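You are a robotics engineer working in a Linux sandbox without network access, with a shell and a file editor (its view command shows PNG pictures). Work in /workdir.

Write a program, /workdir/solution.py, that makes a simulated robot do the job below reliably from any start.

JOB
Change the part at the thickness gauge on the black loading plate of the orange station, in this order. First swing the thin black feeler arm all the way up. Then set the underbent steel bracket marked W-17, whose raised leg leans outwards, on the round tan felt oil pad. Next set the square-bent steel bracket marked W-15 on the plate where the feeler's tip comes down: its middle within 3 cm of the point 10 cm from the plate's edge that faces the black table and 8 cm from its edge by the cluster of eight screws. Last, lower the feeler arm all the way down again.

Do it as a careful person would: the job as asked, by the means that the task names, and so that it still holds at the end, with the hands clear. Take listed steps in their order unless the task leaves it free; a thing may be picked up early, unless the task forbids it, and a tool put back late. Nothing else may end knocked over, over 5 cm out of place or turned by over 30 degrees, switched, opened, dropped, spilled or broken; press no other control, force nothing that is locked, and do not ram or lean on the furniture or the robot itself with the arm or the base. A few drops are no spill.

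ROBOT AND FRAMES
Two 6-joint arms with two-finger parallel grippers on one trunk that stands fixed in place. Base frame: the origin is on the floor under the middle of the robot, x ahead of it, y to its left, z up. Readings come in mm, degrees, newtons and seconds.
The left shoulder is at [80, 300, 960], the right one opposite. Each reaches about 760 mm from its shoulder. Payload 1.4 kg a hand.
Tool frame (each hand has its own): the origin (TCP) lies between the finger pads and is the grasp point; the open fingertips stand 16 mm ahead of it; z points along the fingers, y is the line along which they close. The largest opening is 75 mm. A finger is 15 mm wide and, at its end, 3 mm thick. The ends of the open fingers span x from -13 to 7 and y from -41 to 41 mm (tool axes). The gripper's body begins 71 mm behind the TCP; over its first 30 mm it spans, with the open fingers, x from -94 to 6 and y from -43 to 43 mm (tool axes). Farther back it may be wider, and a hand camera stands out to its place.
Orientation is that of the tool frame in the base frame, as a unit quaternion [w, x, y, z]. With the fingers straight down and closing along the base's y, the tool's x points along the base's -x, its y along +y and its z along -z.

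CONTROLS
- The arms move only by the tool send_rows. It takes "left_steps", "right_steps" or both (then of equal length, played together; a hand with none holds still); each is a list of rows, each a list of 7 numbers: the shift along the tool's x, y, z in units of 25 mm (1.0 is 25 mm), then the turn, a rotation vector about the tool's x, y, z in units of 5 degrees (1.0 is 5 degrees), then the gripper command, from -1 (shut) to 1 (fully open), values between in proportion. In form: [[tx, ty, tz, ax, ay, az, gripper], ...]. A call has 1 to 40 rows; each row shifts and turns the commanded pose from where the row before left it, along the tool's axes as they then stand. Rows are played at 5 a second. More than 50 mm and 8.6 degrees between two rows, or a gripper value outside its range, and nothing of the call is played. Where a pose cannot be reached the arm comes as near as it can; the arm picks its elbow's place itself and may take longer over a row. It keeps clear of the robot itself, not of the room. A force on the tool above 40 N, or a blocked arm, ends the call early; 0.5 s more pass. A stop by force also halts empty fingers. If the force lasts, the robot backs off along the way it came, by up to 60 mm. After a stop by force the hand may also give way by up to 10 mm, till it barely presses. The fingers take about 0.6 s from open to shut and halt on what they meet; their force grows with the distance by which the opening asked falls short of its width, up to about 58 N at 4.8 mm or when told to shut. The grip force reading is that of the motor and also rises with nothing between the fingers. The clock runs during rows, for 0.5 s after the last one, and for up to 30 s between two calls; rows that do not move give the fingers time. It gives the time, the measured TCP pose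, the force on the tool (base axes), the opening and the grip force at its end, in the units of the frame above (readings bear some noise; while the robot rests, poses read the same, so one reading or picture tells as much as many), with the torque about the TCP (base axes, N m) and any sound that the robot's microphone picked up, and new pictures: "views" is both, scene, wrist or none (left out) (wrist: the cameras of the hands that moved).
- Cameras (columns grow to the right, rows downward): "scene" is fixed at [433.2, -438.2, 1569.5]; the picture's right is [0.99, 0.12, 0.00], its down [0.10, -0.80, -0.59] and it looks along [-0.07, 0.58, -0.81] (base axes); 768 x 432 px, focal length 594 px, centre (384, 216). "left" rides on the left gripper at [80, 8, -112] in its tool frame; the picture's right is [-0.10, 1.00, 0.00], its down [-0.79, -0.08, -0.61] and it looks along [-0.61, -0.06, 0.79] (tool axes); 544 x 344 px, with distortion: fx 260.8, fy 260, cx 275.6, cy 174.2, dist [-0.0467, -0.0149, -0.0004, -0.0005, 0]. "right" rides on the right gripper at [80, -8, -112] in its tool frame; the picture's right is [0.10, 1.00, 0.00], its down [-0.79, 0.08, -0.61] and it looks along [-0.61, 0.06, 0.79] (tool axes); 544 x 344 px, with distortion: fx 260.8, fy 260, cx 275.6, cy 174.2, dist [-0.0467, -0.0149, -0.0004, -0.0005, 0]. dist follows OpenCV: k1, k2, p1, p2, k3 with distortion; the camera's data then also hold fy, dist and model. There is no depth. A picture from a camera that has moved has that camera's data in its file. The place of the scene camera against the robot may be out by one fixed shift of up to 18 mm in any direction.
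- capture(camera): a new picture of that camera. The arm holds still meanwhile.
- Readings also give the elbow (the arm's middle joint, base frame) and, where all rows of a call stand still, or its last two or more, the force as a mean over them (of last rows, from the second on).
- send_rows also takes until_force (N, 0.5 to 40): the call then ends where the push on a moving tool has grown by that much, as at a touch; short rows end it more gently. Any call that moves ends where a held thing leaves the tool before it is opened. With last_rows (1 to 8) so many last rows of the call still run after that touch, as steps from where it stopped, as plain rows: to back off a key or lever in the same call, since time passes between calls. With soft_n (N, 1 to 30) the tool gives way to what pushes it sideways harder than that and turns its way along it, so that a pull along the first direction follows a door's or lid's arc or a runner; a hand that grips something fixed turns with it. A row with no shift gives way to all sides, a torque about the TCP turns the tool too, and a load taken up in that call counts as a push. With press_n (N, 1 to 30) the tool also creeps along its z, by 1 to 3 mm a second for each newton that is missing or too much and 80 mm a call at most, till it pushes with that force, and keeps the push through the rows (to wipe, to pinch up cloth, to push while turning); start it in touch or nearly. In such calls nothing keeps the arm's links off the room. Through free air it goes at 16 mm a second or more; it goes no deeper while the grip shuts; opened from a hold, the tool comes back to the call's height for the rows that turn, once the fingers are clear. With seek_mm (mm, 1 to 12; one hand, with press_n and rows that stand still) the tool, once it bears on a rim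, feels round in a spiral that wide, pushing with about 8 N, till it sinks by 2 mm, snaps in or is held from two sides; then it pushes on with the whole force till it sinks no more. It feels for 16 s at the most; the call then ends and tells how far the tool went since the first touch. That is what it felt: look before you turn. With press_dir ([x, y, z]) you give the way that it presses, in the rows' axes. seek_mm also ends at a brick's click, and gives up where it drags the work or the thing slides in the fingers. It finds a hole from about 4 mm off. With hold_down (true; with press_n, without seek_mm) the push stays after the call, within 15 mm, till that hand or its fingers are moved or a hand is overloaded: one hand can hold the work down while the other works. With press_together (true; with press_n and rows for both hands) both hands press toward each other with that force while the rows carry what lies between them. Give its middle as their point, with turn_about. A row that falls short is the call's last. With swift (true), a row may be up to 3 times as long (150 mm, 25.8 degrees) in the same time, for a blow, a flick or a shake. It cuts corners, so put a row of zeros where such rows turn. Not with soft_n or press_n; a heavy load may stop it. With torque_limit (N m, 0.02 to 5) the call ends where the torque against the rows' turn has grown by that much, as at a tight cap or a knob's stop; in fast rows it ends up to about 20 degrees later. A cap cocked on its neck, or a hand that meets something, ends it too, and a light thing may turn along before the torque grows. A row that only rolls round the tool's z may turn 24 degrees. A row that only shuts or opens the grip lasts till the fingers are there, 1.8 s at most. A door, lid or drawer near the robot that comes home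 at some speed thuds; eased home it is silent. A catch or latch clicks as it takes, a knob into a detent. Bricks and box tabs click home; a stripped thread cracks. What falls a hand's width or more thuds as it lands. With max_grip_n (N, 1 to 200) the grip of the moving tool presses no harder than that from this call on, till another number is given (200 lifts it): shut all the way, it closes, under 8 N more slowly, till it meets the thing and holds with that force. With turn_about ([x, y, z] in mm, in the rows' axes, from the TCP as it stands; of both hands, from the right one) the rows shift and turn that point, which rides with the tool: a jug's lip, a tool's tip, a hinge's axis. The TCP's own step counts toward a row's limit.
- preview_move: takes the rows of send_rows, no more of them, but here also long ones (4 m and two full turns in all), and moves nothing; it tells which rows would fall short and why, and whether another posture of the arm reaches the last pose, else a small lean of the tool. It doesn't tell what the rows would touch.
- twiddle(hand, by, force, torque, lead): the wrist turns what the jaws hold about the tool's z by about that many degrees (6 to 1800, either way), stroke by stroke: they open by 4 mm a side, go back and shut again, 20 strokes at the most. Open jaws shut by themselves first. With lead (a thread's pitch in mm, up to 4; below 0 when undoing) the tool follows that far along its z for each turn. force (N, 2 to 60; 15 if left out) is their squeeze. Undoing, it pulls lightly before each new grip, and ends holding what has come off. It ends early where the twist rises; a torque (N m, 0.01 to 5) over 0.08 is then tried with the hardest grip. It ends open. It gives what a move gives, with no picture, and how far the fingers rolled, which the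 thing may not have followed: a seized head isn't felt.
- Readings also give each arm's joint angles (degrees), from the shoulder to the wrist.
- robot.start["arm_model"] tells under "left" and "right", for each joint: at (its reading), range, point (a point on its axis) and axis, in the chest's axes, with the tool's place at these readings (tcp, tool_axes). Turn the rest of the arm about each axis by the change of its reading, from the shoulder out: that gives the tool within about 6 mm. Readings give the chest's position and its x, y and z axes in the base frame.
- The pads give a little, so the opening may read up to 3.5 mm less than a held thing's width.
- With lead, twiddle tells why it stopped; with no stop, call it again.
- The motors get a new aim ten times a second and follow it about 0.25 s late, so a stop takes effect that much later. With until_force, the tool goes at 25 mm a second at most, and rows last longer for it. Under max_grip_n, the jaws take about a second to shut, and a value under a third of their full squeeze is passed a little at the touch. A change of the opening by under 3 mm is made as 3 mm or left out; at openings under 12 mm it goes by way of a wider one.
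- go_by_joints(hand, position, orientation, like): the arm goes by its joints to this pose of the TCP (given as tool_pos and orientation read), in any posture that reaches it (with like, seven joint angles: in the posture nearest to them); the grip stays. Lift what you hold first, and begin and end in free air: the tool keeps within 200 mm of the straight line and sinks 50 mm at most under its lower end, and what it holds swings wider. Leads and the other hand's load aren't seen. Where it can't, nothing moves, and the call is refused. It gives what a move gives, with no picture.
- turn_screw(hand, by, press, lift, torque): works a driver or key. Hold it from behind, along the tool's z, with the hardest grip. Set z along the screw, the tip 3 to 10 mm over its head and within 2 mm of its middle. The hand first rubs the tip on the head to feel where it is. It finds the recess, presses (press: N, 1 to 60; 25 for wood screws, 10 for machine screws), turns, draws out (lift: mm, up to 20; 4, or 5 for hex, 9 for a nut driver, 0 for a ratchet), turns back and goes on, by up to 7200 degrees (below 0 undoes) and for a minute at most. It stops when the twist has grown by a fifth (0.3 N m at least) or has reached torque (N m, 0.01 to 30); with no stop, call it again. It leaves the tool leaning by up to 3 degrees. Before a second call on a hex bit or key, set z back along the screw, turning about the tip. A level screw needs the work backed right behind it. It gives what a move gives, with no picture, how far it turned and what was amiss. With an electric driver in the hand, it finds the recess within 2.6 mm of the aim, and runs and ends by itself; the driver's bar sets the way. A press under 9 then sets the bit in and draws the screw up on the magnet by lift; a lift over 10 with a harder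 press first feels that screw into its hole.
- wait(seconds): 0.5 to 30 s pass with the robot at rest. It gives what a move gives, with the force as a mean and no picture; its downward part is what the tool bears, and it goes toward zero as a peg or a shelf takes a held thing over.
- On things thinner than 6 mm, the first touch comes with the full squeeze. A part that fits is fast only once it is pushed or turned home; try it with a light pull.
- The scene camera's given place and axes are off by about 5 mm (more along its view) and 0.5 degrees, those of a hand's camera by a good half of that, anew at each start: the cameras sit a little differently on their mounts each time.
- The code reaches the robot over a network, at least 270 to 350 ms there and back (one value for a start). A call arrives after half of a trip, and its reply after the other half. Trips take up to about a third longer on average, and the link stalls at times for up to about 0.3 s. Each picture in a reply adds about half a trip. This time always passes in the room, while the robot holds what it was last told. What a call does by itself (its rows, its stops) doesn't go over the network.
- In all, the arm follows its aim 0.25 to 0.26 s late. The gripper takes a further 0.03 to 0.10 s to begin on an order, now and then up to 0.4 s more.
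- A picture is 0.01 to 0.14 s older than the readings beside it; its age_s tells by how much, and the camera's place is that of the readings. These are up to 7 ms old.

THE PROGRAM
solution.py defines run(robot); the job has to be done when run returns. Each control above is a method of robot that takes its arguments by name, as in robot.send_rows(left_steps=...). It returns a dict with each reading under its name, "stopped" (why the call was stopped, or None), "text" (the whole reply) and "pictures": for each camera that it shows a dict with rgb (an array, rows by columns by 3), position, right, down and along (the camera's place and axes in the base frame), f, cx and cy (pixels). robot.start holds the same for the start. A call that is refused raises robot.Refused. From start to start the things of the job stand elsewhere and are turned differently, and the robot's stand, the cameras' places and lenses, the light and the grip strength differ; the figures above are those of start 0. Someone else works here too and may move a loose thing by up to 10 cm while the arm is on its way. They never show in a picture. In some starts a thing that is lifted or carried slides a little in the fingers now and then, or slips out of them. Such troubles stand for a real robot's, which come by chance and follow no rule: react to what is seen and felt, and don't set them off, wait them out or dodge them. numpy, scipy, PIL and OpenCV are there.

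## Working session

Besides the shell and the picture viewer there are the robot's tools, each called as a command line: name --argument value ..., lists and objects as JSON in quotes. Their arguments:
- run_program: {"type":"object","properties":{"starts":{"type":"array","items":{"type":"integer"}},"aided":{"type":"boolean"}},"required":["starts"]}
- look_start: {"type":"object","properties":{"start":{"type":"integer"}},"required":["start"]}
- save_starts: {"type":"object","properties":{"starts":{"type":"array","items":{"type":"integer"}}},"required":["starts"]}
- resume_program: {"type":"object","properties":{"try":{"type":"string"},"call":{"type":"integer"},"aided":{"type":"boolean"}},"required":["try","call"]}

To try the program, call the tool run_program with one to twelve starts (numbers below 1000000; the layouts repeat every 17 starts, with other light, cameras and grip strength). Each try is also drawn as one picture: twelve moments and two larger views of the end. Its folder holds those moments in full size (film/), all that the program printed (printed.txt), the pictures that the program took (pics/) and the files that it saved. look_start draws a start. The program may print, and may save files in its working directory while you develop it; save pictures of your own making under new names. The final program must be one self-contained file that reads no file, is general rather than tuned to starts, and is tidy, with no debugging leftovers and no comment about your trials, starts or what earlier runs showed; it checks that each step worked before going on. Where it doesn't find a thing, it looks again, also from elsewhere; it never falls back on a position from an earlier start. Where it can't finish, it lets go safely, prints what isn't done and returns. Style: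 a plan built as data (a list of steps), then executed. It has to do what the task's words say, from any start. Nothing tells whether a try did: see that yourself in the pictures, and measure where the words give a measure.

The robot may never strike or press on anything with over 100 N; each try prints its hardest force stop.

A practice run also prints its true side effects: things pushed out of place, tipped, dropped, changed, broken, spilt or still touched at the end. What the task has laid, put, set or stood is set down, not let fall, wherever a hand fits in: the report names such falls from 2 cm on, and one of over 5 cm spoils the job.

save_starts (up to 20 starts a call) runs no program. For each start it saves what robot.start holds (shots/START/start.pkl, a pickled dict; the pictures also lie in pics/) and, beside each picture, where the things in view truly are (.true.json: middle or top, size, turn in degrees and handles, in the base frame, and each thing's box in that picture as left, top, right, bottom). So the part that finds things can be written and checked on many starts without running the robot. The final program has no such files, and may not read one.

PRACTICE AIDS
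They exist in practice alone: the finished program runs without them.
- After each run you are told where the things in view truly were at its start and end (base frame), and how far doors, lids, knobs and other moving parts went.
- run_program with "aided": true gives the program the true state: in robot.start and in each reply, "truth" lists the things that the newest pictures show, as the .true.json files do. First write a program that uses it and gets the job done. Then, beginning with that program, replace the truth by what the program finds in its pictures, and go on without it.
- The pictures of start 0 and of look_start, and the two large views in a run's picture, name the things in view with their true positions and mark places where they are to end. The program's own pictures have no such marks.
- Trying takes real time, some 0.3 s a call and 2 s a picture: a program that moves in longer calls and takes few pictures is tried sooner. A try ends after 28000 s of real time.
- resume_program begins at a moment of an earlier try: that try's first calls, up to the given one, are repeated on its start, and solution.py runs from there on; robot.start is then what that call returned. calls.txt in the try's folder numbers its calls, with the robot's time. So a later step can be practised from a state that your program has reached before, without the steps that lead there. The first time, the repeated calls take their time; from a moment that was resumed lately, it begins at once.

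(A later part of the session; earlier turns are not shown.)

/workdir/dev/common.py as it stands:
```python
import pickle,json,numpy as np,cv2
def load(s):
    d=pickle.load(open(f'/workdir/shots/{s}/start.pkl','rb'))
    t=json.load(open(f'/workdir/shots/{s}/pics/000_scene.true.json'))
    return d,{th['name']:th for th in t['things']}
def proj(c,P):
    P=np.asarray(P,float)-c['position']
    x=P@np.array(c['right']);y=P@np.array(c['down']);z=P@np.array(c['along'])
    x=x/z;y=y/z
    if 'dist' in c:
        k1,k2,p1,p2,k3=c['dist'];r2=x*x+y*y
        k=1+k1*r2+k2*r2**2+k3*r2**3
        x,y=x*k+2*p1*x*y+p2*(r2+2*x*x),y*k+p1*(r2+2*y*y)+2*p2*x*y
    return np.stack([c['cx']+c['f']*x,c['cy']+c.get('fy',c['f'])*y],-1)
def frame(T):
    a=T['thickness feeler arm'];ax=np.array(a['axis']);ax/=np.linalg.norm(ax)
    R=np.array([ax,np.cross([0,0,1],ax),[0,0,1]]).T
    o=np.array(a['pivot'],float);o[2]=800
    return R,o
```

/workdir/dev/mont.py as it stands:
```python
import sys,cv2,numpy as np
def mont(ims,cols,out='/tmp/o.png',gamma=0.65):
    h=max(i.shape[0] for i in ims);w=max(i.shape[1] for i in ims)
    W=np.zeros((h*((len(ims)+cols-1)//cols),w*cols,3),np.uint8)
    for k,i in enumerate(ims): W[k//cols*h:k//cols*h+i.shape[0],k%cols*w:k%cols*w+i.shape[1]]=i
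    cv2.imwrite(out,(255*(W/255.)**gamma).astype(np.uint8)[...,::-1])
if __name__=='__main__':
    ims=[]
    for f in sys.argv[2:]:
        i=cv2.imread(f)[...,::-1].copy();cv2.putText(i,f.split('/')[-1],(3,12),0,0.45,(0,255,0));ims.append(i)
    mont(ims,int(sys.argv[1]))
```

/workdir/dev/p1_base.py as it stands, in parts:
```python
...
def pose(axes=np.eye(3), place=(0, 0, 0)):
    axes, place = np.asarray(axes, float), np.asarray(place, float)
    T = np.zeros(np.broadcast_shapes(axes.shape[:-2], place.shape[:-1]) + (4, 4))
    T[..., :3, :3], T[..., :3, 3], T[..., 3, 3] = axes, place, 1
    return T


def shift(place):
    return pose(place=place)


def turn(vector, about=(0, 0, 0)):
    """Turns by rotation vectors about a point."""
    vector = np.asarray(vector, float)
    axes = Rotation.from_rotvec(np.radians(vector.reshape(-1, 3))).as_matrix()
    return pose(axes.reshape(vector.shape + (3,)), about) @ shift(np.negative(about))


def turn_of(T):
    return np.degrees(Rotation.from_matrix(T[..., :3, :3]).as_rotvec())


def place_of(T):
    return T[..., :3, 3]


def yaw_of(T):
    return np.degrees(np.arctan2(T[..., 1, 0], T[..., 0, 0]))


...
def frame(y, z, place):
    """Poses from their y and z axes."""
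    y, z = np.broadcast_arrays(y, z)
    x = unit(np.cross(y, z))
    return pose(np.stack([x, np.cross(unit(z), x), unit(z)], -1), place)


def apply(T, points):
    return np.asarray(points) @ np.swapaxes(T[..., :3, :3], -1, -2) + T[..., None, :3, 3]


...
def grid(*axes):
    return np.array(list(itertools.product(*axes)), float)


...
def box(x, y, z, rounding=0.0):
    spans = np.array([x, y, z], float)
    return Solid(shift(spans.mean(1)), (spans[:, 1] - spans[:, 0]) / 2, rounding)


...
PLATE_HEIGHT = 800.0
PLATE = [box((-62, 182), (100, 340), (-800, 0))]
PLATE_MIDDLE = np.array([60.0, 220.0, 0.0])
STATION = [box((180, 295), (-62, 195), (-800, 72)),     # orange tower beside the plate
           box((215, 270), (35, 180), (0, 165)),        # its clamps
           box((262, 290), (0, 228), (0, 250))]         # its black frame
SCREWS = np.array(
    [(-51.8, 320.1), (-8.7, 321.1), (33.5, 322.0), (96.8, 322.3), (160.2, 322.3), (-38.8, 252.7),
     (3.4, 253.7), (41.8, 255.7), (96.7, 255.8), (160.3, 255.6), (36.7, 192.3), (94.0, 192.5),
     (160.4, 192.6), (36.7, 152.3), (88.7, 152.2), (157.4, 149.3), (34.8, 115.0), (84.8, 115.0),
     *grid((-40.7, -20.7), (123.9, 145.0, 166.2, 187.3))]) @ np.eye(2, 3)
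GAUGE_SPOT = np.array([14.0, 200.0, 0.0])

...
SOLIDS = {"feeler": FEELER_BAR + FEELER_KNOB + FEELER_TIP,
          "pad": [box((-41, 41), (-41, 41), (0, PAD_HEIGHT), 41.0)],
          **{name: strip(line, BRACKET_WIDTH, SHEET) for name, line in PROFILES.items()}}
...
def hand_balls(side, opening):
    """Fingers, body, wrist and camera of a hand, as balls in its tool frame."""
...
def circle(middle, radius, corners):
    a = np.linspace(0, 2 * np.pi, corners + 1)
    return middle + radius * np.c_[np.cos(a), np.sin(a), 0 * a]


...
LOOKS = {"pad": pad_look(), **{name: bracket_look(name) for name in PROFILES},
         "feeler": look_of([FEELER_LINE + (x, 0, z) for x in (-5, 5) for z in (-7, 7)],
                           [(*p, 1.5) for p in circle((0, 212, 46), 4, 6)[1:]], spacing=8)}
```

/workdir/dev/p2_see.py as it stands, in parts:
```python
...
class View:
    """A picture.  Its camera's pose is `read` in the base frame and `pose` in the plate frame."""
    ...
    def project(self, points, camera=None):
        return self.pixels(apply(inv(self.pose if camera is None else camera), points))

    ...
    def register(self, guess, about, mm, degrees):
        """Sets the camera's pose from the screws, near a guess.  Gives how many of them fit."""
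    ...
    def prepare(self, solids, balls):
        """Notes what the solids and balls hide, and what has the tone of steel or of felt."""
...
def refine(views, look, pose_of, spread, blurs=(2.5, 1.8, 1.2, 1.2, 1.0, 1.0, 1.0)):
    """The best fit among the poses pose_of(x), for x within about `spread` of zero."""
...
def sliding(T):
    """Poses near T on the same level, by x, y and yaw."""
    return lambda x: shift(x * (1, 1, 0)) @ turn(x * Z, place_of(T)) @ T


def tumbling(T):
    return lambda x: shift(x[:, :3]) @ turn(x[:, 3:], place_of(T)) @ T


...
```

View /workdir/start0/pics/000_scene.png

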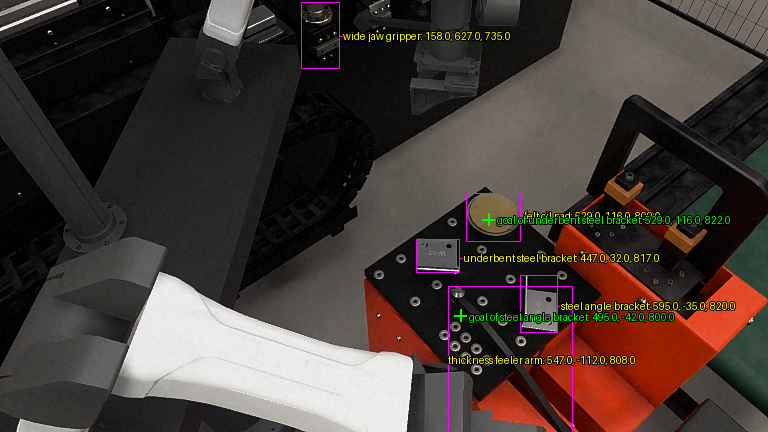

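View /workdir/runs/002_start3/film.png

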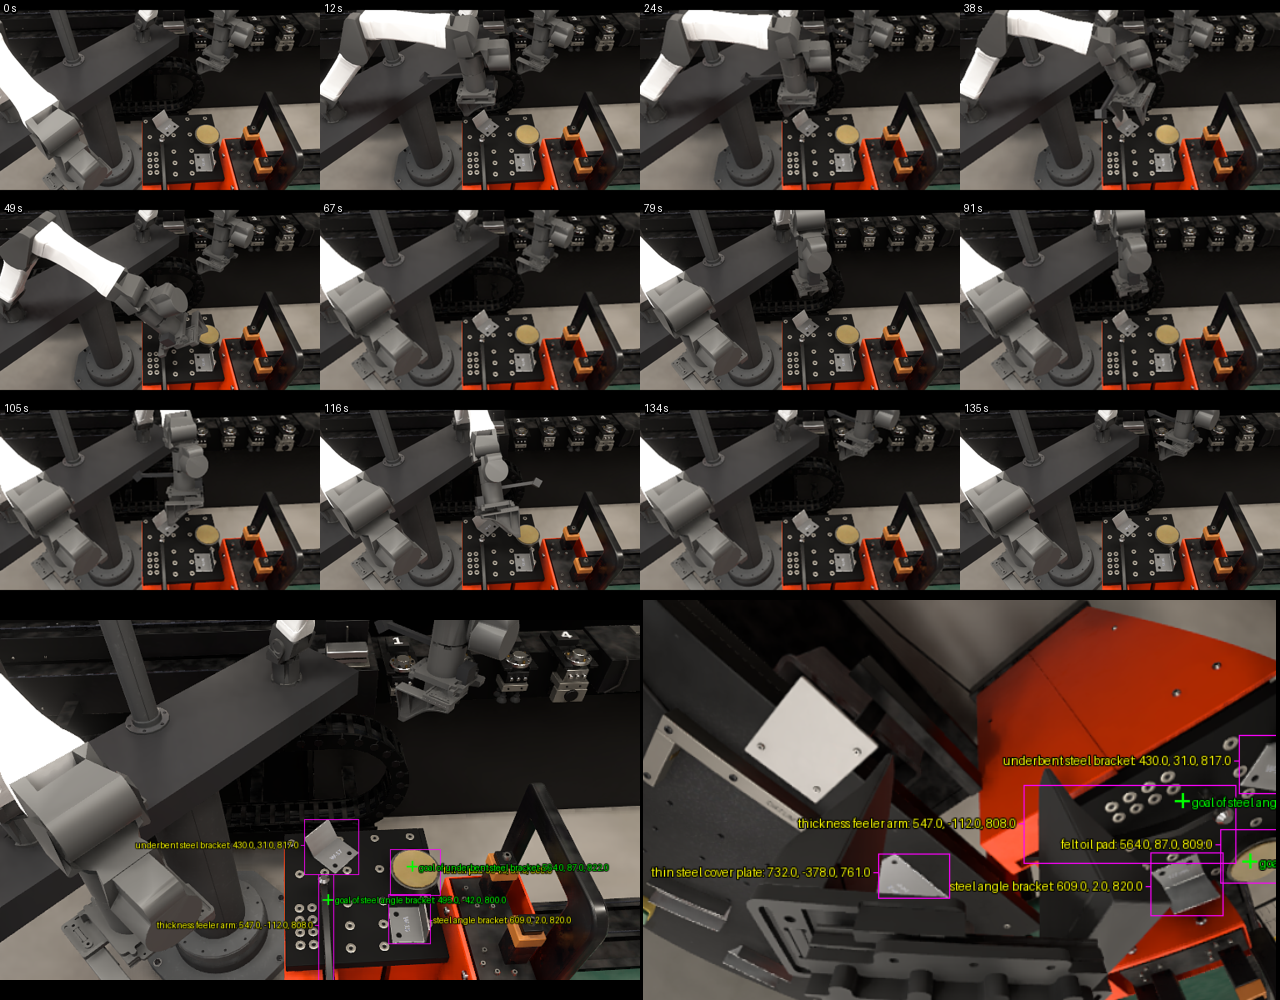

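```bash
cd /workdir/dev; cat > t6.py <<'E'
import common,time,pickle,sys
from mont import mont
exec(open('p1_base.py').read()+open('p2_see.py').read())
np.set_printoptions(suppress=True,precision=1,linewidth=170)
def qT(r,h): 
    q=r[h+'_orientation'];return pose(Rotation.from_quat([q[1],q[2],q[3],q[0]]).as_matrix(),r[h+'_tool_pos'])
NM={'W-17':'underbent steel bracket','W-15':'steel angle bracket','pad':'felt oil pad'}
def Tof(B,t): return inv(B)@shift([*t['centre'][:2],800])@turn(t['yaw']*Z)
log=pickle.load(open('../runs/002_start3/log.pkl','rb'))
d,T=common.load(3);R,o=common.frame(T);B=pose(R,o)
for k in NM: print(T[NM[k]])
print(T['thickness feeler arm'])
for i,r in enumerate(log):
    h=r['hand']
    if h in r['pictures']:
        v=View(r['pictures'][h]);tool=inv(B)@qT(r,h);n=v.register(inv(B)@v.read,place_of(tool),15,4)
        print(i,h,n,r[h+'_width'],place_of(tool),place_of(v.pose))
E
python3 t6.py; ls ../runs/002_start3/pics | head -80
```

```text
{'name': 'underbent steel bracket', 'centre': [430.0, 31.0, 817.0], 'size': [60.0, 73.0, 34.0], 'yaw': 88.0, 'tilt': 0, 'foot_top_z': [800.0, 834.0], 'box': [365, 239, 430, 305]}
{'name': 'steel angle bracket', 'centre': [609.0, 2.0, 820.0], 'size': [60.0, 50.0, 40.0], 'yaw': -47.0, 'tilt': 0, 'foot_top_z': [800.0, 840.0], 'box': [466, 329, 516, 388]}
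{'name': 'felt oil pad', 'centre': [564.0, 87.0, 809.0], 'size': [82.0, 82.0, 19.0], 'yaw': -144.0, 'tilt': 0, 'foot_top_z': [800.0, 819.0], 'box': [468, 275, 528, 330]}
{'name': 'thickness feeler arm', 'centre': [547.0, -112.0, 808.0], 'handles': [[486.0, -51.0, 832.0]], 'moves': 'turns', 'axis': [0.71, 0.71, 0.0], 'pivot': [628.0, -192.0, 765.0], 'now': -0.0, 'shut_open': [0.0, 40.0], 'box': [382, 305, 400, 432]}
0 right 15 74.9 [-239.5   86.8  147.5] [-299.2  135.   267.5]
2 right 16 74.9 [-40.3 255.1 153.5] [-139.   262.   255.7]
3 right 19 0.0 [-40.2 255.1 153.6] [-138.9  262.   255.7]
4 right 18 30.0 [-40.2 254.9 153.5] [-138.9  261.9  255.5]
13 right 17 30.0 [-41.8 254.8 145.1] [-137.7  263.   249. ]
14 right 8 74.9 [ 29.5 241.5 135.9] [-92.  253.7 206.6]
15 right 16 74.9 [ 30.5 242.6 123.9] [-33.8 327.3 208.5]
16 right 11 74.9 [ 30.9 239.5 123.1] [-47.6 171.1 220.9]
17 right 15 74.9 [  5.5 226.6  97.1] [-110.2  237.2  178.5]
18 right 7 74.9 [ 71.  200.4 123.8] [-61.5 215.7 171.2]
19 right 12 74.9 [ 86.9 187.  122.4] [ 16.8 279.8 192.7]
21 right 12 74.9 [ 86.  182.6 123.4] [ -1.5 113.4 209.6]
22 right 17 74.9 [-37.9 255.1 150.8] [-136.7  263.1  252.5]
24 left 13 74.9 [182.9 512.  148.5] [130.2 576.9 261.6]
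26 left 19 74.9 [ 18.4 313.2 152.3] [  5.5 417.4 245.9]
27 left 17 0.0 [ 18.5 312.6 152.5] [  5.7 416.8 246.1]
28 left 15 30.0 [ 18.4 312.5 152.5] [  5.5 416.7 246. ]
37 left 15 30.0 [ 16.7 309.4 152.6] [  4.3 413.8 246.4]
38 left 14 74.9 [ 30.5 241.5 135.2] [ 14.  365.1 200.2]
39 left 12 74.9 [ 32.4 241.3 122.9] [101.9 324.1 212.2]
40 left 14 74.9 [ 30.3 240.3 124.1] [-58.4 305.7 216.3]
41 left 14 74.9 [ 46.8 267.4  94.8] [ 32.9 386.4 169.2]
42 left 8 74.9 [ 73.3 200.1 123.4] [ 56.2 333.3 166.9]
43 left 8 74.9 [ 88.1 184.6 122.2] [156.8 275.9 205.8]
45 left 8 74.9 [ 86.  183.7 122.1] [ -8.9 257.4 203.7]
46 left 19 74.9 [ 18.6 311.5 150.4] [  6.  415.2 244.7]
000_left.json
000_left.png
000_right.json
000_right.png
000_scene.json
000_scene.png
001_right.json
001_right.png
003_right.json
003_right.png
005_right.json
005_right.png
006_right.json
006_right.png
006_scene.json
006_scene.png
017_right.json
017_right.png
018_right.json
018_right.png
019_right.json
019_right.png
021_right.json
021_right.png
023_right.json
023_right.png
023_scene.json
023_scene.png
024_right.json
024_right.png
025_right.json
025_right.png
025_scene.json
025_scene.png
027_right.json
027_right.png
027_scene.json
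027_scene.png
028_right.json
028_right.png
031_left.json
031_left.png
033_left.json
033_left.png
035_left.json
035_left.png
036_left.json
036_left.png
036_scene.json
036_scene.png
047_left.json
047_left.png
048_left.json
048_left.png
049_left.json
049_left.png
051_left.json
051_left.png
053_left.json
053_left.png
053_scene.json
053_scene.png
054_left.json
054_left.png
055_left.json
055_left.png
055_scene.json
055_scene.png
057_left.json
057_left.png
057_scene.json
057_scene.png
058_left.json
058_left.png
062_scene.json
062_scene.png
```

```bash
cd /workdir/dev; python3 - <<'E'
s=open('p1_base.py').read()
a=s.index('SCREWS = np.array(');b=s.index('GAUGE_SPOT')
s=s[:a]+'''SCREWS = np.array(
    [(-51.8, 322.4), (-8.7, 323.4), (33.5, 324.3), (96.8, 324.6), (160.2, 324.6), (-38.8, 255.0),
     (3.4, 256.0), (41.8, 258.0), (96.7, 258.1), (160.3, 257.9), (36.7, 194.6), (94.0, 194.8),
     (160.4, 194.9), (36.7, 154.6), (88.7, 154.5), (157.4, 151.6), (34.8, 117.3), (84.8, 117.3),
     *grid((-40.7, -20.7), (126.2, 147.3, 168.5, 189.6))]) @ np.eye(2, 3)
'''+s[b:]
s=s.replace('box((-62, 182), (100, 340)','box((-62, 182), (102, 342)').replace('(-62, 195), (-800, 72)','(-60, 197), (-800, 72)').replace('(35, 180), (0, 165)','(37, 182), (0, 165)').replace('(0, 228), (0, 250)','(2, 230), (0, 250)').replace('[14.0, 200.0, 0.0]','[13.0, 201.0, 0.0]')
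open('p1_base.py','w').write(s)
E
cat > hd.py <<'E'
import common,time,pickle,sys
from mont import mont
np.set_printoptions(suppress=True,precision=1,linewidth=170)
def qT(r,h): 
    q=r[h+'_orientation'];return pose(Rotation.from_quat([q[1],q[2],q[3],q[0]]).as_matrix(),r[h+'_tool_pos'])
NM={'W-17':'underbent steel bracket','W-15':'steel angle bracket','pad':'felt oil pad'}
def Tof(B,t): return inv(B)@shift([*t['centre'][:2],800])@turn(t['yaw']*Z)
def crop(v,pts,extra=(),half=60,out=360,color=(0,255,0)):
    px=v.project(pts);c=(px.max(0)+px.min(0))/2;half=max(20,(px.max(0)-px.min(0)).max()*0.65);k=out/2/half
    M=np.array([[k,0,out/2-k*c[0]],[0,k,out/2-k*c[1]]]);im=cv2.warpAffine(np.uint8(v.rgb),M,(out,out),flags=cv2.INTER_CUBIC)
    for p in px: cv2.circle(im,tuple(np.int32((p*k+M[:,2])*8)),8,color,-1,cv2.LINE_AA,3)
    return im
E
cat > t6.py <<'E'
exec(open('p1_base.py').read()+open('p2_see.py').read()+open('hd.py').read())
log=pickle.load(open('../runs/002_start3/log.pkl','rb'))
d,T=common.load(3);R,o=common.frame(T);B=pose(R,o)
V=[]
for i,r in enumerate(log):
    h=r['hand']
    if h in r['pictures'] and i not in(3,4,13,22,27,28,37,46):
        v=View(r['pictures'][h]);tool=inv(B)@qT(r,h);g=inv(B)@v.read;n=v.register(g,place_of(tool),15,4)
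        tool=v.pose@inv(g)@tool;H=hand_balls(h,round(r[h+'_width']))
        v.prepare(STATION+SOLIDS['feeler'],np.c_[apply(tool,H[:,:3]),H[:,3]]);V.append(v)
ims=[]
for k in NM:
    tr=Tof(B,T[NM[k]]);S=refine(V,LOOKS[k],sliding(tr),(2,2,3));print(k,place_of(S.pose)-place_of(tr),yaw_of(S.pose)-yaw_of(tr),S[1:])
    S2=refine(V,LOOKS[k],tumbling(tr),(2,2,2,3,3,3));print('   ',place_of(inv(tr)@S2.pose),turn_of(inv(tr)@S2.pose),S2[1:])
    for v in V:
        s=refine([v],LOOKS[k],sliding(tr),(2,2,3));print('      ',place_of(s.pose)-place_of(S.pose),'%.1f'%(yaw_of(s.pose)-yaw_of(S.pose)),'%.0f %.2f'%s[1:])
    if k!='pad':
        for j in(1,3,4,7,10,12,13,16): ims.append(crop(V[j],apply(S.pose,LOOKS[k].edges)))
mont(ims,4)
E
python3 t6.py
```

```text
W-17 [0.2 0.1 0. ] 0.5202893778697373 (np.float64(523.5599848985672), np.float64(0.686141124301903))
    [0.2 0.  0.2] [-0.2 -0.7  0.5] (np.float64(525.2525988787413), np.float64(0.6876834235123608))
       [-0.5 -0.4  0. ] -0.7 18 0.52
       [0.2 0.3 0. ] -0.5 50 0.63
       [0.3 0.5 0. ] -0.2 42 0.73
       [ 0.1 -0.2  0. ] -0.3 29 0.79
       [-0.4 -0.2  0. ] 0.2 42 0.65
       [0.  0.4 0. ] -0.7 52 0.66
       [1.1 0.2 0. ] 0.5 1 0.07
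       [-0.5 -0.2  0. ] -0.7 9 0.56
       [-2.5  2.5  0. ] -1.7 17 0.39
       [ 1.3 -0.1  0. ] 0.2 36 0.45
       [0.5 0.4 0. ] 0.2 42 0.53
       [-0.2 -0.8  0. ] -0.0 3 0.28
       [0.8 0.1 0. ] 0.1 57 0.72
       [-0.1  0.2  0. ] -0.5 60 0.81
       [ 0.1 -0.2  0. ] 0.4 52 0.86
       [-0.2 -0.1  0. ] -0.5 0 0.00
       [0.5 0.1 0. ] 0.4 41 0.59
       [-0.4 -0.1  0. ] 0.3 11 0.53
W-15 [-0.5  0.6  0. ] -0.37701723951317945 (np.float64(594.5292905598878), np.float64(0.5243687515963025))
    [-0.5 -0.2  1.2] [ 3.  -2.2 -0.8] (np.float64(661.5148880094291), np.float64(0.5834236345278732))
       [-0.2  0.5  0. ] -0.3 28 0.35
       [0.5 0.8 0. ] 3.7 27 0.38
       [-0.7  0.2  0. ] -0.1 30 0.40
       [0.1 0.1 0. ] 0.2 36 0.45
       [-0.   0.2  0. ] -0.5 35 0.50
       [-0.6  0.6  0. ] 0.5 26 0.43
       [-0.1  0.1  0. ] 0.5 42 0.53
       [ 0.2 -0.1  0. ] 0.2 41 0.54
       [-0.1 -0.8  0. ] 0.2 54 0.70
       [ 0.  -0.2  0. ] -0.4 38 0.48
       [-0.6 -3.   0. ] -3.2 17 0.36
       [0.3 0.2 0. ] 0.0 39 0.50
       [ 0.3 -0.7  0. ] -0.4 32 0.59
       [-0.   0.3  0. ] -0.1 33 0.43
       [0.1 0.2 0. ] 0.5 22 0.42
       [0.4 0.1 0. ] 0.1 46 0.59
       [ 0.4 -0.3  0. ] -1.0 38 0.48
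       [-0.  -0.1  0. ] -0.1 41 0.60
pad [-0.9 -0.1  0. ] -6.67869524749625 (np.float64(540.6680689454079), np.float64(0.7130472389652593))
    [ 0.5 -0.2  1.1] [ 0.2  2.3 -6.8] (np.float64(633.4883925020695), np.float64(0.837670601655629))
       [ 0.5 -1.   0. ] 5.6 26 0.53
       [0.  0.9 0. ] 5.6 37 0.59
       [-0.   0.7  0. ] 6.6 39 0.62
       [0.7 2.1 0. ] 9.0 42 0.66
       [-0.1  0.7  0. ] 7.7 39 0.67
       [ 2.5 -0.7  0. ] 7.7 32 0.58
       [3.4 0.3 0. ] 2.9 37 0.58
       [ 1.1 -1.1  0. ] 11.0 26 0.71
       [0.3 0.3 0. ] 5.8 43 0.68
       [-0.2  1.9  0. ] 4.0 29 0.61
       [2.8 1.4 0. ] 4.0 39 0.65
       [ 0.4 -0.9  0. ] 6.2 42 0.68
       [0.9 0.1 0. ] 6.7 0 0.00
       [ 1.2 -1.4  0. ] 3.5 25 0.66
       [1.6 1.4 0. ] 10.6 46 0.73
       [ 1.3 -1.2  0. ] 4.0 20 0.72
       [-0.6  0.9  0. ] 6.0 32 0.75
       [-0.2  1.2  0. ] 7.8 26 0.67
```

View /tmp/o.png

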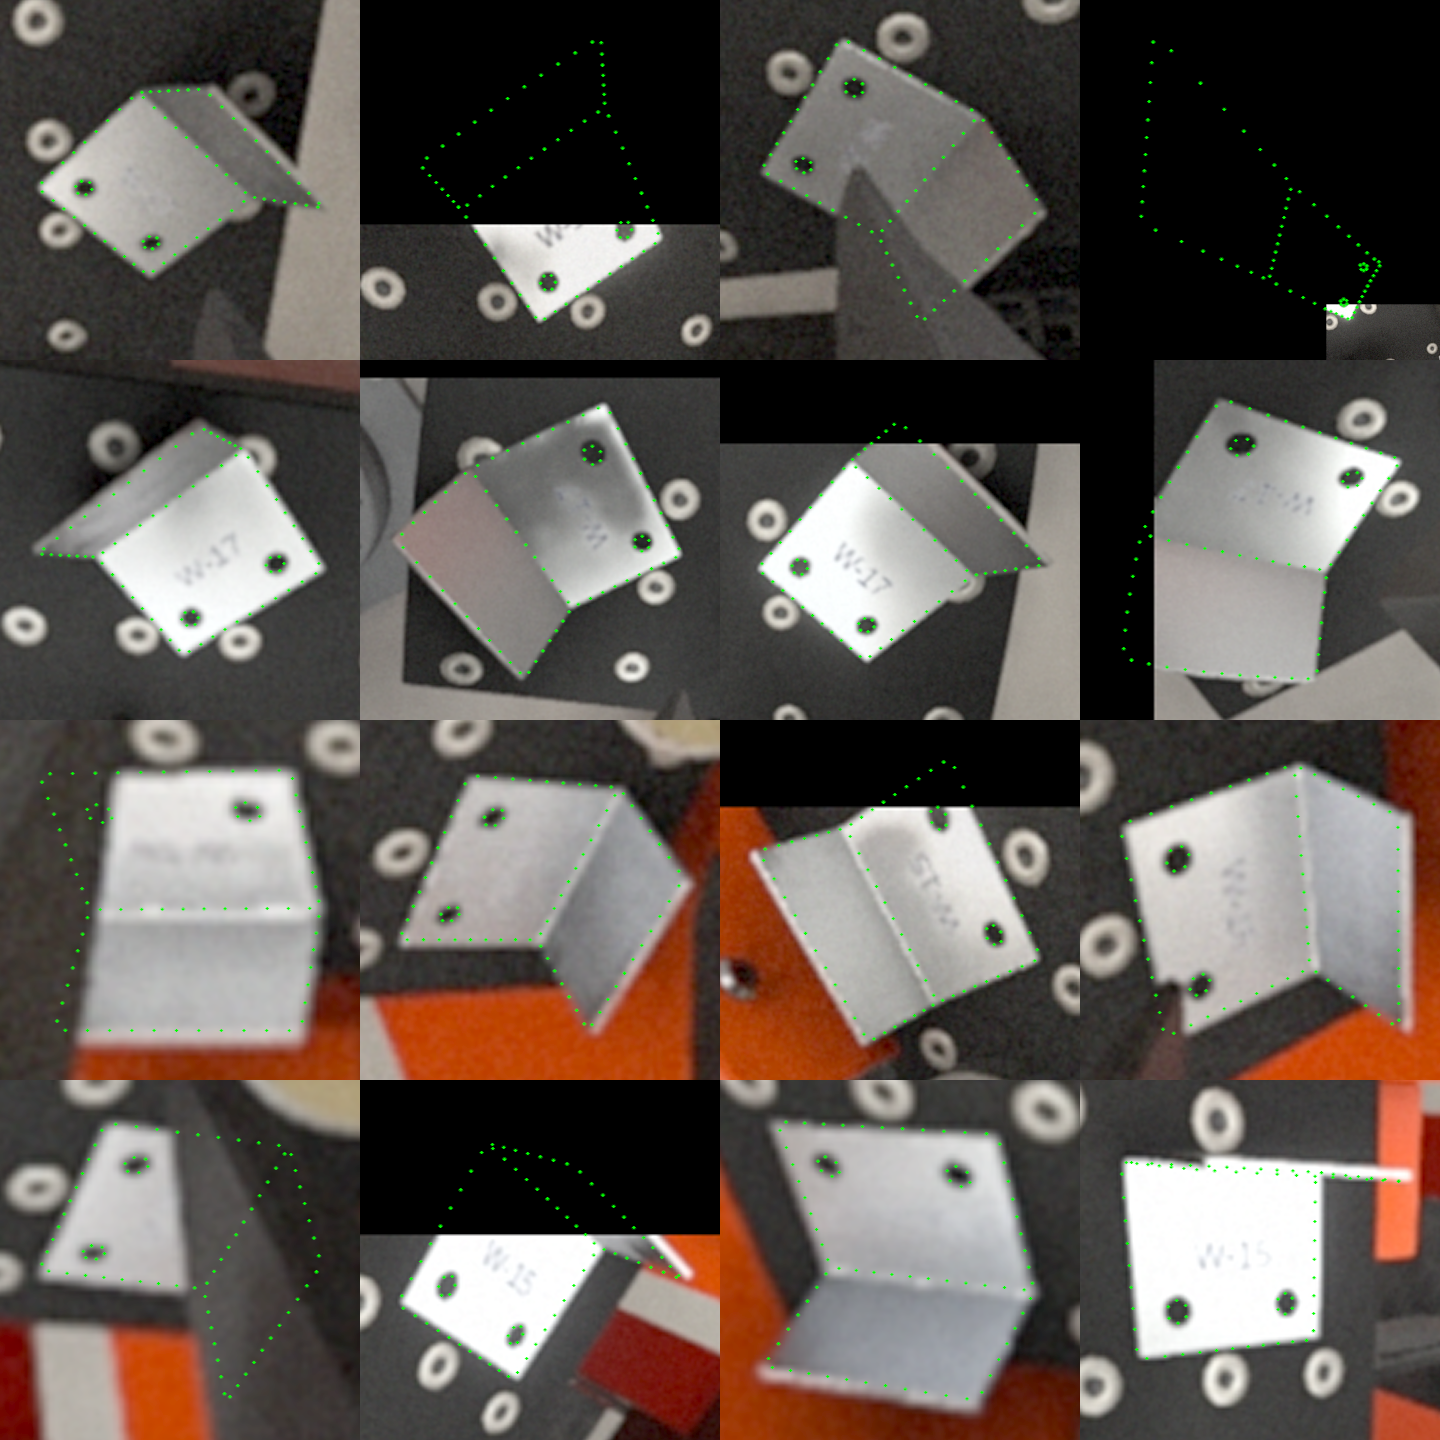

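```bash
cd /workdir/dev; python3 - <<'E'
import common,numpy as np
np.set_printoptions(suppress=True,precision=3,linewidth=170)
for s in (3,10):
    d,T=common.load(s)
    for h in('left','right'):
        m=d['arm_model'][h]
        print(h,d[h+'_joint angles'],d[h+'_tool_pos'],d['chest position'],d['chest axes'])
        for k,v in m.items(): print(k,np.array(v).tolist())
import pickle
for s in range(17):
    d,T=common.load(s);c=d['pictures']['scene'];print(s,c['position'],c['along'],c['f'],d['left_tool_pos'],d['right_tool_pos'],T['thickness feeler arm']['pivot'])
print(d.keys()); print(d['pictures']['left'].keys())
E
cat ../runs/002_start3/printed.txt | head -70
```

```text
left [0.3, 26.8, 0.0, 93.1, 60.1, 90.3, -0.3] [396.9, 299.3, 885.2] [0.1, 0.2, 960.0] [[1.0, 0.0, 0.0], [0.0, 1.0, 0.0], [0.0, 0.0, 1.0]]
at [0.27, 26.78, 0.0, 93.15, 60.14, 90.28, -0.29]
range [[-148.0, 173.0], [-88.0, 118.0], [0.0, 0.0], [2.0, 175.0], [-88.0, 88.0], [2.0, 178.0], [-118.0, 118.0]]
point [[60.0, 300.0, -40.9], [80.0, 299.9, 0.0], [80.0, 299.9, 0.0], [199.0, 299.3, 235.7], [441.2, 298.2, 165.4], [480.6, 298.0, 91.4], [441.1, 298.4, 56.1]]
axis [[0.0, 0.0, -1.0], [0.0047, 1.0, 0.0], [0.0, 0.0, 0.0], [0.0047, 1.0, 0.0], [0.0047, 1.0, 0.0], [1.0, -0.0047, -0.0012], [0.0012, -0.0048, 1.0]]
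slides [False, False, False, False, False, False, False]
tcp [396.9, 299.4, -74.8]
tool_axes [[-1.0, 0.0097, 0.0013], [0.0097, 0.9999, 0.0048], [-0.0012, 0.0048, -1.0]]
right [0.1, 26.8, 0.0, 93.2, 59.7, 90.3, -0.2] [398.4, -300.2, 884.4] [0.1, 0.2, 960.0] [[1.0, 0.0, 0.0], [0.0, 1.0, 0.0], [0.0, 0.0, 1.0]]
at [0.15, 26.8, 0.0, 93.21, 59.7, 90.32, -0.22]
range [[-148.0, 173.0], [-88.0, 118.0], [0.0, 0.0], [2.0, 175.0], [-88.0, 88.0], [2.0, 178.0], [-118.0, 118.0]]
point [[60.0, -300.0, -40.9], [80.0, -299.9, 0.0], [80.0, -299.9, 0.0], [199.0, -299.6, 235.7], [441.2, -299.0, 165.1], [481.1, -298.9, 91.3], [441.7, -299.2, 55.8]]
axis [[0.0, 0.0, 1.0], [-0.0026, 1.0, 0.0], [0.0, 0.0, 0.0], [-0.0026, 1.0, 0.0], [-0.0026, 1.0, 0.0], [-1.0, -0.0026, -0.0051], [0.0051, -0.0056, -1.0]]
slides [False, False, False, False, False, False, False]
tcp [398.4, -300.2, -75.4]
tool_axes [[-1.0, -0.0064, -0.0051], [-0.0063, 1.0, -0.0056], [0.0051, -0.0056, -1.0]]
left [-62.0, 23.3, 0.0, 97.0, 58.7, 89.7, -61.9] [190.1, 626.5, 890.0] [0.1, 0.0, 959.9] [[1.0, 0.0, 0.0], [0.0, 1.0, 0.0], [0.0, 0.0, 1.0]]
at [-62.05, 23.26, 0.0, 97.02, 58.72, 89.74, -61.93]
range [[-148.0, 173.0], [-88.0, 118.0], [0.0, 0.0], [2.0, 175.0], [-88.0, 88.0], [2.0, 178.0], [-118.0, 118.0]]
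point [[60.0, 300.0, -40.9], [69.4, 317.7, 0.0], [69.4, 317.7, 0.0], [118.3, 409.7, 242.5], [231.6, 623.4, 170.8], [250.7, 659.4, 97.5], [232.6, 625.0, 61.5]]
axis [[0.0, 0.0, -1.0], [-0.8833, 0.4688, 0.0], [0.0, 0.0, 0.0], [-0.8833, 0.4688, 0.0], [-0.8833, 0.4688, 0.0], [0.4687, 0.8832, 0.0174], [-0.0122, -0.0132, 0.9998]]
slides [False, False, False, False, False, False, False]
tcp [190.2, 626.6, -70.0]
tool_axes [[-0.9999, -0.0019, -0.0122], [-0.002, 0.9999, 0.0132], [0.0122, 0.0132, -0.9998]]
right [-0.2, 26.8, 0.0, 93.3, 59.8, 90.5, -0.3] [397.3, -302.6, 884.1] [0.1, 0.0, 959.9] [[1.0, 0.0, 0.0], [0.0, 1.0, 0.0], [0.0, 0.0, 1.0]]
at [-0.18, 26.8, 0.0, 93.31, 59.82, 90.51, -0.28]
range [[-148.0, 173.0], [-88.0, 118.0], [0.0, 0.0], [2.0, 175.0], [-88.0, 88.0], [2.0, 178.0], [-118.0, 118.0]]
point [[60.0, -300.0, -40.9], [80.0, -300.0, 0.0], [80.0, -300.0, 0.0], [199.0, -300.4, 235.7], [441.1, -301.2, 164.7], [480.7, -301.3, 90.7], [441.2, -301.5, 55.4]]
axis [[0.0, 0.0, 1.0], [0.0031, 1.0, 0.0], [0.0, 0.0, 0.0], [0.0031, 1.0, 0.0], [0.0031, 1.0, 0.0], [-1.0, 0.0031, -0.0013], [0.0013, -0.0089, -1.0]]
slides [False, False, False, False, False, False, False]
tcp [397.4, -302.7, -75.7]
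tool_axes [[-1.0, -0.0017, -0.0013], [-0.0017, 1.0, -0.0089], [0.0013, -0.0089, -1.0]]
0 [ 433.2 -438.2 1569.5] [-0.07   0.584 -0.809] 593.5 [396.9, 300.5, 885.5] [397.2, -300.6, 884.4] [628.0, -192.0, 765.0]
1 [ 759.3  522.6 1439.3] [-0.41  -0.608 -0.68 ] 564.9 [397.9, 299.5, 885.1] [397.9, -299.6, 884.4] [663.0, -157.0, 765.0]
2 [ 833.8  128.1 1554.7] [-0.589 -0.124 -0.799] 589.5 [393.1, 301.3, 890.1] [397.8, -300.7, 884.5] [593.0, -157.0, 765.0]
3 [ 773.5 -370.2 1496.2] [-0.461  0.503 -0.731] 593.5 [396.9, 299.3, 885.2] [398.4, -300.2, 884.4] [628.0, -192.0, 765.0]
4 [ 344.7 -438.5 1571.4] [ 0.055  0.653 -0.755] 593.5 [396.6, 299.6, 884.7] [397.8, -300.1, 884.3] [628.0, -122.0, 765.0]
5 [1019.8   44.2 1464.7] [-0.755 -0.006 -0.656] 593.5 [397.6, 300.3, 886.1] [398.9, -301.0, 884.6] [663.0, -157.0, 765.0]
6 [ 874.5  190.3 1519.8] [-0.601 -0.248 -0.76 ] 593.2 [397.4, 300.9, 885.8] [397.9, -302.7, 884.6] [628.0, -192.0, 765.0]
7 [ 732.  -415.8 1489.3] [-0.405  0.545 -0.734] 593.5 [397.3, 302.0, 884.7] [396.7, -301.2, 884.5] [628.0, -192.0, 765.0]
8 [ 333.2 -461.5 1545.5] [-0.001  0.554 -0.832] 493.7 [399.3, 300.7, 885.7] [398.5, -299.6, 884.6] [593.0, -157.0, 765.0]
9 [ 238.9 -454.5 1569.6] [ 0.184  0.505 -0.843] 593.5 [397.2, 299.9, 884.8] [393.6, -302.5, 884.4] [628.0, -192.0, 765.0]
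10 [ 958.2 -692.  1662.7] [-0.488  0.639 -0.595] 593.5 [190.1, 626.5, 890.0] [397.3, -302.6, 884.1] [630.0, 308.0, 765.0]
11 [ 968.4  117.6 1425.6] [-0.757 -0.147 -0.637] 593.5 [393.5, 299.8, 889.1] [399.2, -302.0, 884.8] [628.0, -192.0, 765.0]
12 [ 749.6 -487.4 1442.8] [-0.436  0.613 -0.66 ] 593.5 [397.3, 303.2, 885.5] [397.3, -303.1, 884.4] [628.0, -192.0, 765.0]
13 [1013.7  374.7 1801.9] [-0.566 -0.31  -0.764] 593.5 [398.2, 302.1, 885.2] [396.5, -300.7, 884.3] [593.0, -157.0, 765.0]
14 [1066.8 -669.7 1524.7] [-0.609  0.585 -0.536] 593.5 [394.1, 300.2, 890.5] [397.9, -302.8, 884.4] [628.0, -192.0, 765.0]
15 [ 717.7 -306.9 1562.6] [-0.4    0.413 -0.818] 593.5 [394.2, 301.5, 891.9] [394.0, -299.6, 884.2] [628.0, -192.0, 765.0]
16 [ 652.7 -350.5 1618.6] [-0.327  0.631 -0.703] 593.5 [394.1, 299.6, 887.8] [397.3, -302.6, 883.9] [630.0, 258.0, 765.0]
dict_keys(['stopped', 'text', 't', 'left_tool_pos', 'left_orientation', 'left_contact_force', 'left_ft_torque', 'left_width', 'left_finger_force', 'left_joint angles', 'left_elbow', 'right_tool_pos', 'right_orientation', 'right_contact_force', 'right_ft_torque', 'right_width', 'right_finger_force', 'right_joint angles', 'right_elbow', 'chest position', 'chest axes', 'pictures', 'arm_model'])
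dict_keys(['position', 'right', 'down', 'along', 'f', 'cx', 'cy', 'fy', 'dist', 'model', 'age_s', 'rgb'])
right 1.9 None dp [-1.1  0.2 -6.9] dR [-0.   0.9 -0. ] F [-0.5, -0.4, -1.7] [0.2, 25.1, 0.0, 81.3, 74.2, 90.3, -0.2] 74.9 0.1
t: 1.9
left_tool_pos: [396.9, 299.2, 885.2]
left_orientation: [-0.001, 0.005, 1.0, 0.002]
left_contact_force: [-0.7, -1.0, 0.4]
left_mean force: [0.07, 0.03, 0.1]
left_ft_torque: [-0.03, -0.01, 0.03]
left_width: 74.9
left_finger_force: 0.1
left_joint angles: [0.3, 26.8, 0.0, 93.1, 60.1, 90.3, -0.3]
left_elbow: [199.0, 299.0, 1196.2]
right_tool_pos: [397.3, -300.0, 947.5]
right_orientation: [-0.005, -0.003, 1.0, -0.003]
right_contact_force: [-0.5, -0.4, -1.7]
right_mean force: [-0.24, -0.01, -1.86]
right_ft_torque: [0.0, -0.04, -0.02]
right_width: 74.9
right_finger_force: 0.1
right_joint angles: [0.2, 25.1, 0.0, 81.3, 74.2, 90.3, -0.2]
right_elbow: [191.8, -300.3, 1199.1]
right joints allow a turn about the tool's z of: [120.0, -120.0]
chest position: [0.1, 0.2, 960.0]
chest axes: [[1.0, 0.0, 0.0], [0.0, 1.0, 0.0], [0.0, 0.0, 1.0]]
right 3.5 None dp [-1.   0.2 -6.8] dR [-0.   0.9 -0. ] F [1.1, -0.9, -1.9] [0.2, 25.1, 0.0, 81.3, 74.2, 90.3, -0.2] 74.9 0.2
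right 7.5 None dp [-0.9 -0.1  3.5] dR [ 0.4 -0.2 -0.4] F [-5.1, -4.1, -2.8] [35.8, 41.2, 0.0, 53.6, 74.8, 89.9, 1.1] 74.9 0.1
right 10.1 None dp [-0.8 -0.1  3.6] dR [ 0.5 -0.2 -0.1] F [-3.3, -2.0, -2.1] [35.8, 41.2, 0.0, 53.5, 74.8, 89.9, 1.0] 0.0 35.8
right 12.5 None dp [-0.7 -0.2  3.5] dR [ 0.5 -0.2 -0. ] F [-3.3, -2.2, -1.5] [35.7, 41.3, 0.0, 53.5, 74.8, 89.9, 0.8] 30.0 0.0
right 14.2 None dp [-0.1  0.3  4.1] dR [ 0.5 -0.2 -0. ] F [0.7, 0.6, 1.4] [35.8, 41.3, 0.0, 54.5, 73.8, 89.9, 0.8] 30.0 0.1
right 15.7 None dp [-1.  -0.1  1.1] dR [ 0.1  0.3 -0. ] F [2.6, 1.6, 1.1] [35.8, 41.3, 0.0, 56.3, 72.5, 89.9, 0.8] 30.0 0.1
right 17.1 None dp [-1.  -0.1 -0.2] dR [ 0.3  0.2 -0. ] F [-4.0, -3.0, -1.2] [35.8, 41.3, 0.0, 55.5, 73.2, 89.9, 0.8] 30.0 0.0
right 18.5 None dp [-0.4  0.4  1.7] dR [ 0.5 -0.2 -0. ] F [-4.7, -4.0, -1.6] [35.8, 41.3, 0.0, 53.9, 74.3, 89.9, 0.8] 30.0 0.0
right 19.9 None dp [ 1.  -1.   2.7] dR [ 0.5 -0.3  0.1] F [-5.4, -4.1, -1.8] [35.9, 41.8, 0.0, 52.8, 74.8, 89.9, 0.9] 30.0 0.0
right 21.4 None dp [ 0.3 -1.8  2.8] dR [ 0.5 -0.3  0.1] F [-5.4, -4.0, -2.1] [36.1, 42.1, 0.0, 52.3, 75.0, 89.9, 1.1] 30.0 0.0
right 22.8 None dp [0.2 0.1 1.8] dR [ 0.5 -0.2 -0. ] F [1.5, 1.0, 0.1] [36.0, 42.1, 0.0, 52.5, 75.0, 89.9, 1.0] 30.0 0.1
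right 24.2 None dp [-1.   0.9 -0.9] dR [ 0.1  0.3 -0. ] F [3.1, 2.8, 1.1] [35.9, 42.1, 0.0, 53.1, 75.0, 89.9, 1.0] 30.0 0.0
right 25.6 None dp [-1.7  1.6 -4.9] dR [-0.3  0.8  0. ] F [4.6, 3.7, 0.9] [35.7, 42.1, 0.0, 54.1, 74.7, 89.9, 0.7] 30.0 0.1
right 27.8 None dp [-1.9 -0.4  5.9] dR [ 0.3 -0.2  0.2] F [-3.9, -0.4, 0.1] [35.6, 43.0, 0.0, 56.6, 55.1, 90.1, 0.4] 74.9 0.1
right 31.6 None dp [-2.   1.1 -6.1] dR [-0.6  0.5  0.4] F [2.7, 2.8, 0.1] [30.8, 37.3, 0.0, 71.1, 47.3, 88.3, 65.6] 74.9 0.0
right 37.8 None dp [ 0.5 -0.8 -6.9] dR [-0.4  0.9 -0.2] F [3.8, 2.3, 0.1] [40.5, 38.1, 0.0, 70.0, 48.0, 92.2, -64.6] 74.9 0.1
right 41.6 None dp [1.7 2.1 7.1] dR [ 0.2 -1.1  0.5] F [1.5, 0.2, 2.1] [33.5, 42.1, 0.0, 65.9, 51.1, 89.7, -2.0] 74.9 0.1
right 44.1 None dp [-3.5 -0.1  3.8] dR [-0.2 -0.2 -0.3] F [-5.9, -2.8, -1.2] [32.0, 45.6, 0.0, 57.9, 41.4, 88.6, -2.4] 74.9 0.1
right 48.7 None dp [-2.8  1.7 -7.6] dR [-0.4  0.7  0.6] F [1.9, 1.4, -1.1] [24.8, 37.3, 0.0, 83.7, 15.3, 82.5, 82.3] 74.9 0.1
right 53.5 None dp [-0.4 -1.5  4.5] dR [ 0.5 -0.  -0. ] F [-11.4, -7.7, -3.3] [30.1, 45.6, 0.0, 55.6, 38.6, 86.6, -3.4] 74.9 0.1
right 57.9 None dp [-0.3 -2.1 -6.6] dR [-0.5  0.8 -0.4] F [4.8, 3.2, 0.7] [35.3, 35.7, 0.0, 86.2, 14.1, 90.5, -89.5] 74.9 0.1
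right 62.6 None dp [0.8 1.6 0.8] dR [ 0.2 -0.5  0.5] F [0.4, 0.4, -0.2] [36.0, 41.6, 0.0, 53.6, 74.2, 90.2, 0.4] 74.9 0.1
right 66.8 None dp [-0.1  0.9 -3.3] dR [ 0.1  0.2 -0.2] F [1.1, -0.5, 0.0] [0.2, 24.6, 0.0, 81.1, 74.2, 90.2, 0.1] 74.9 0.1
left 68.8 None dp [-1.6  0.1 -6.7] dR [0.1 0.9 0. ] F [-0.5, -0.3, -2.2] [0.3, 25.0, 0.0, 81.4, 74.6, 90.3, -0.3] 74.9 0.0
t: 68.8
left_tool_pos: [395.3, 299.4, 948.5]
left_orientation: [-0.009, 0.005, 1.0, 0.003]
left_contact_force: [-0.5, -0.3, -2.2]
left_mean force: [-1.06, 0.0, -2.55]
left_ft_torque: [0.0, -0.08, -0.01]
left_width: 74.9
left_finger_force: 0.0
left_joint angles: [0.3, 25.0, 0.0, 81.4, 74.6, 90.3, -0.3]
left_elbow: [191.0, 299.0, 1199.1]
right_tool_pos: [398.3, -299.3, 951.2]
right_orientation: [0.001, -0.001, 1.0, -0.002]
right_contact_force: [1.6, 1.1, 0.8]
right_mean force: [0.91, 0.29, -0.24]
right_ft_torque: [-0.02, -0.02, -0.06]
right_width: 74.9
right_finger_force: 0.0
right_joint angles: [0.2, 24.6, 0.0, 81.1, 74.2, 90.2, 0.1]
right_elbow: [190.1, -298.9, 1200.0]
left joints allow a turn about the tool's z of: [120.0, -120.0]
chest position: [0.1, 0.2, 960.0]
chest axes: [[1.0, 0.0, 0.0], [0.0, 1.0, 0.0], [0.0, 0.0, 1.0]]
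left 70.4 None dp [-1.5  0.1 -6.6] dR [0.1 0.8 0. ] F [-0.1, 0.5, -2.1] [0.3, 25.0, 0.0, 81.4, 74.6, 90.3, -0.3] 74.9 0.1
```

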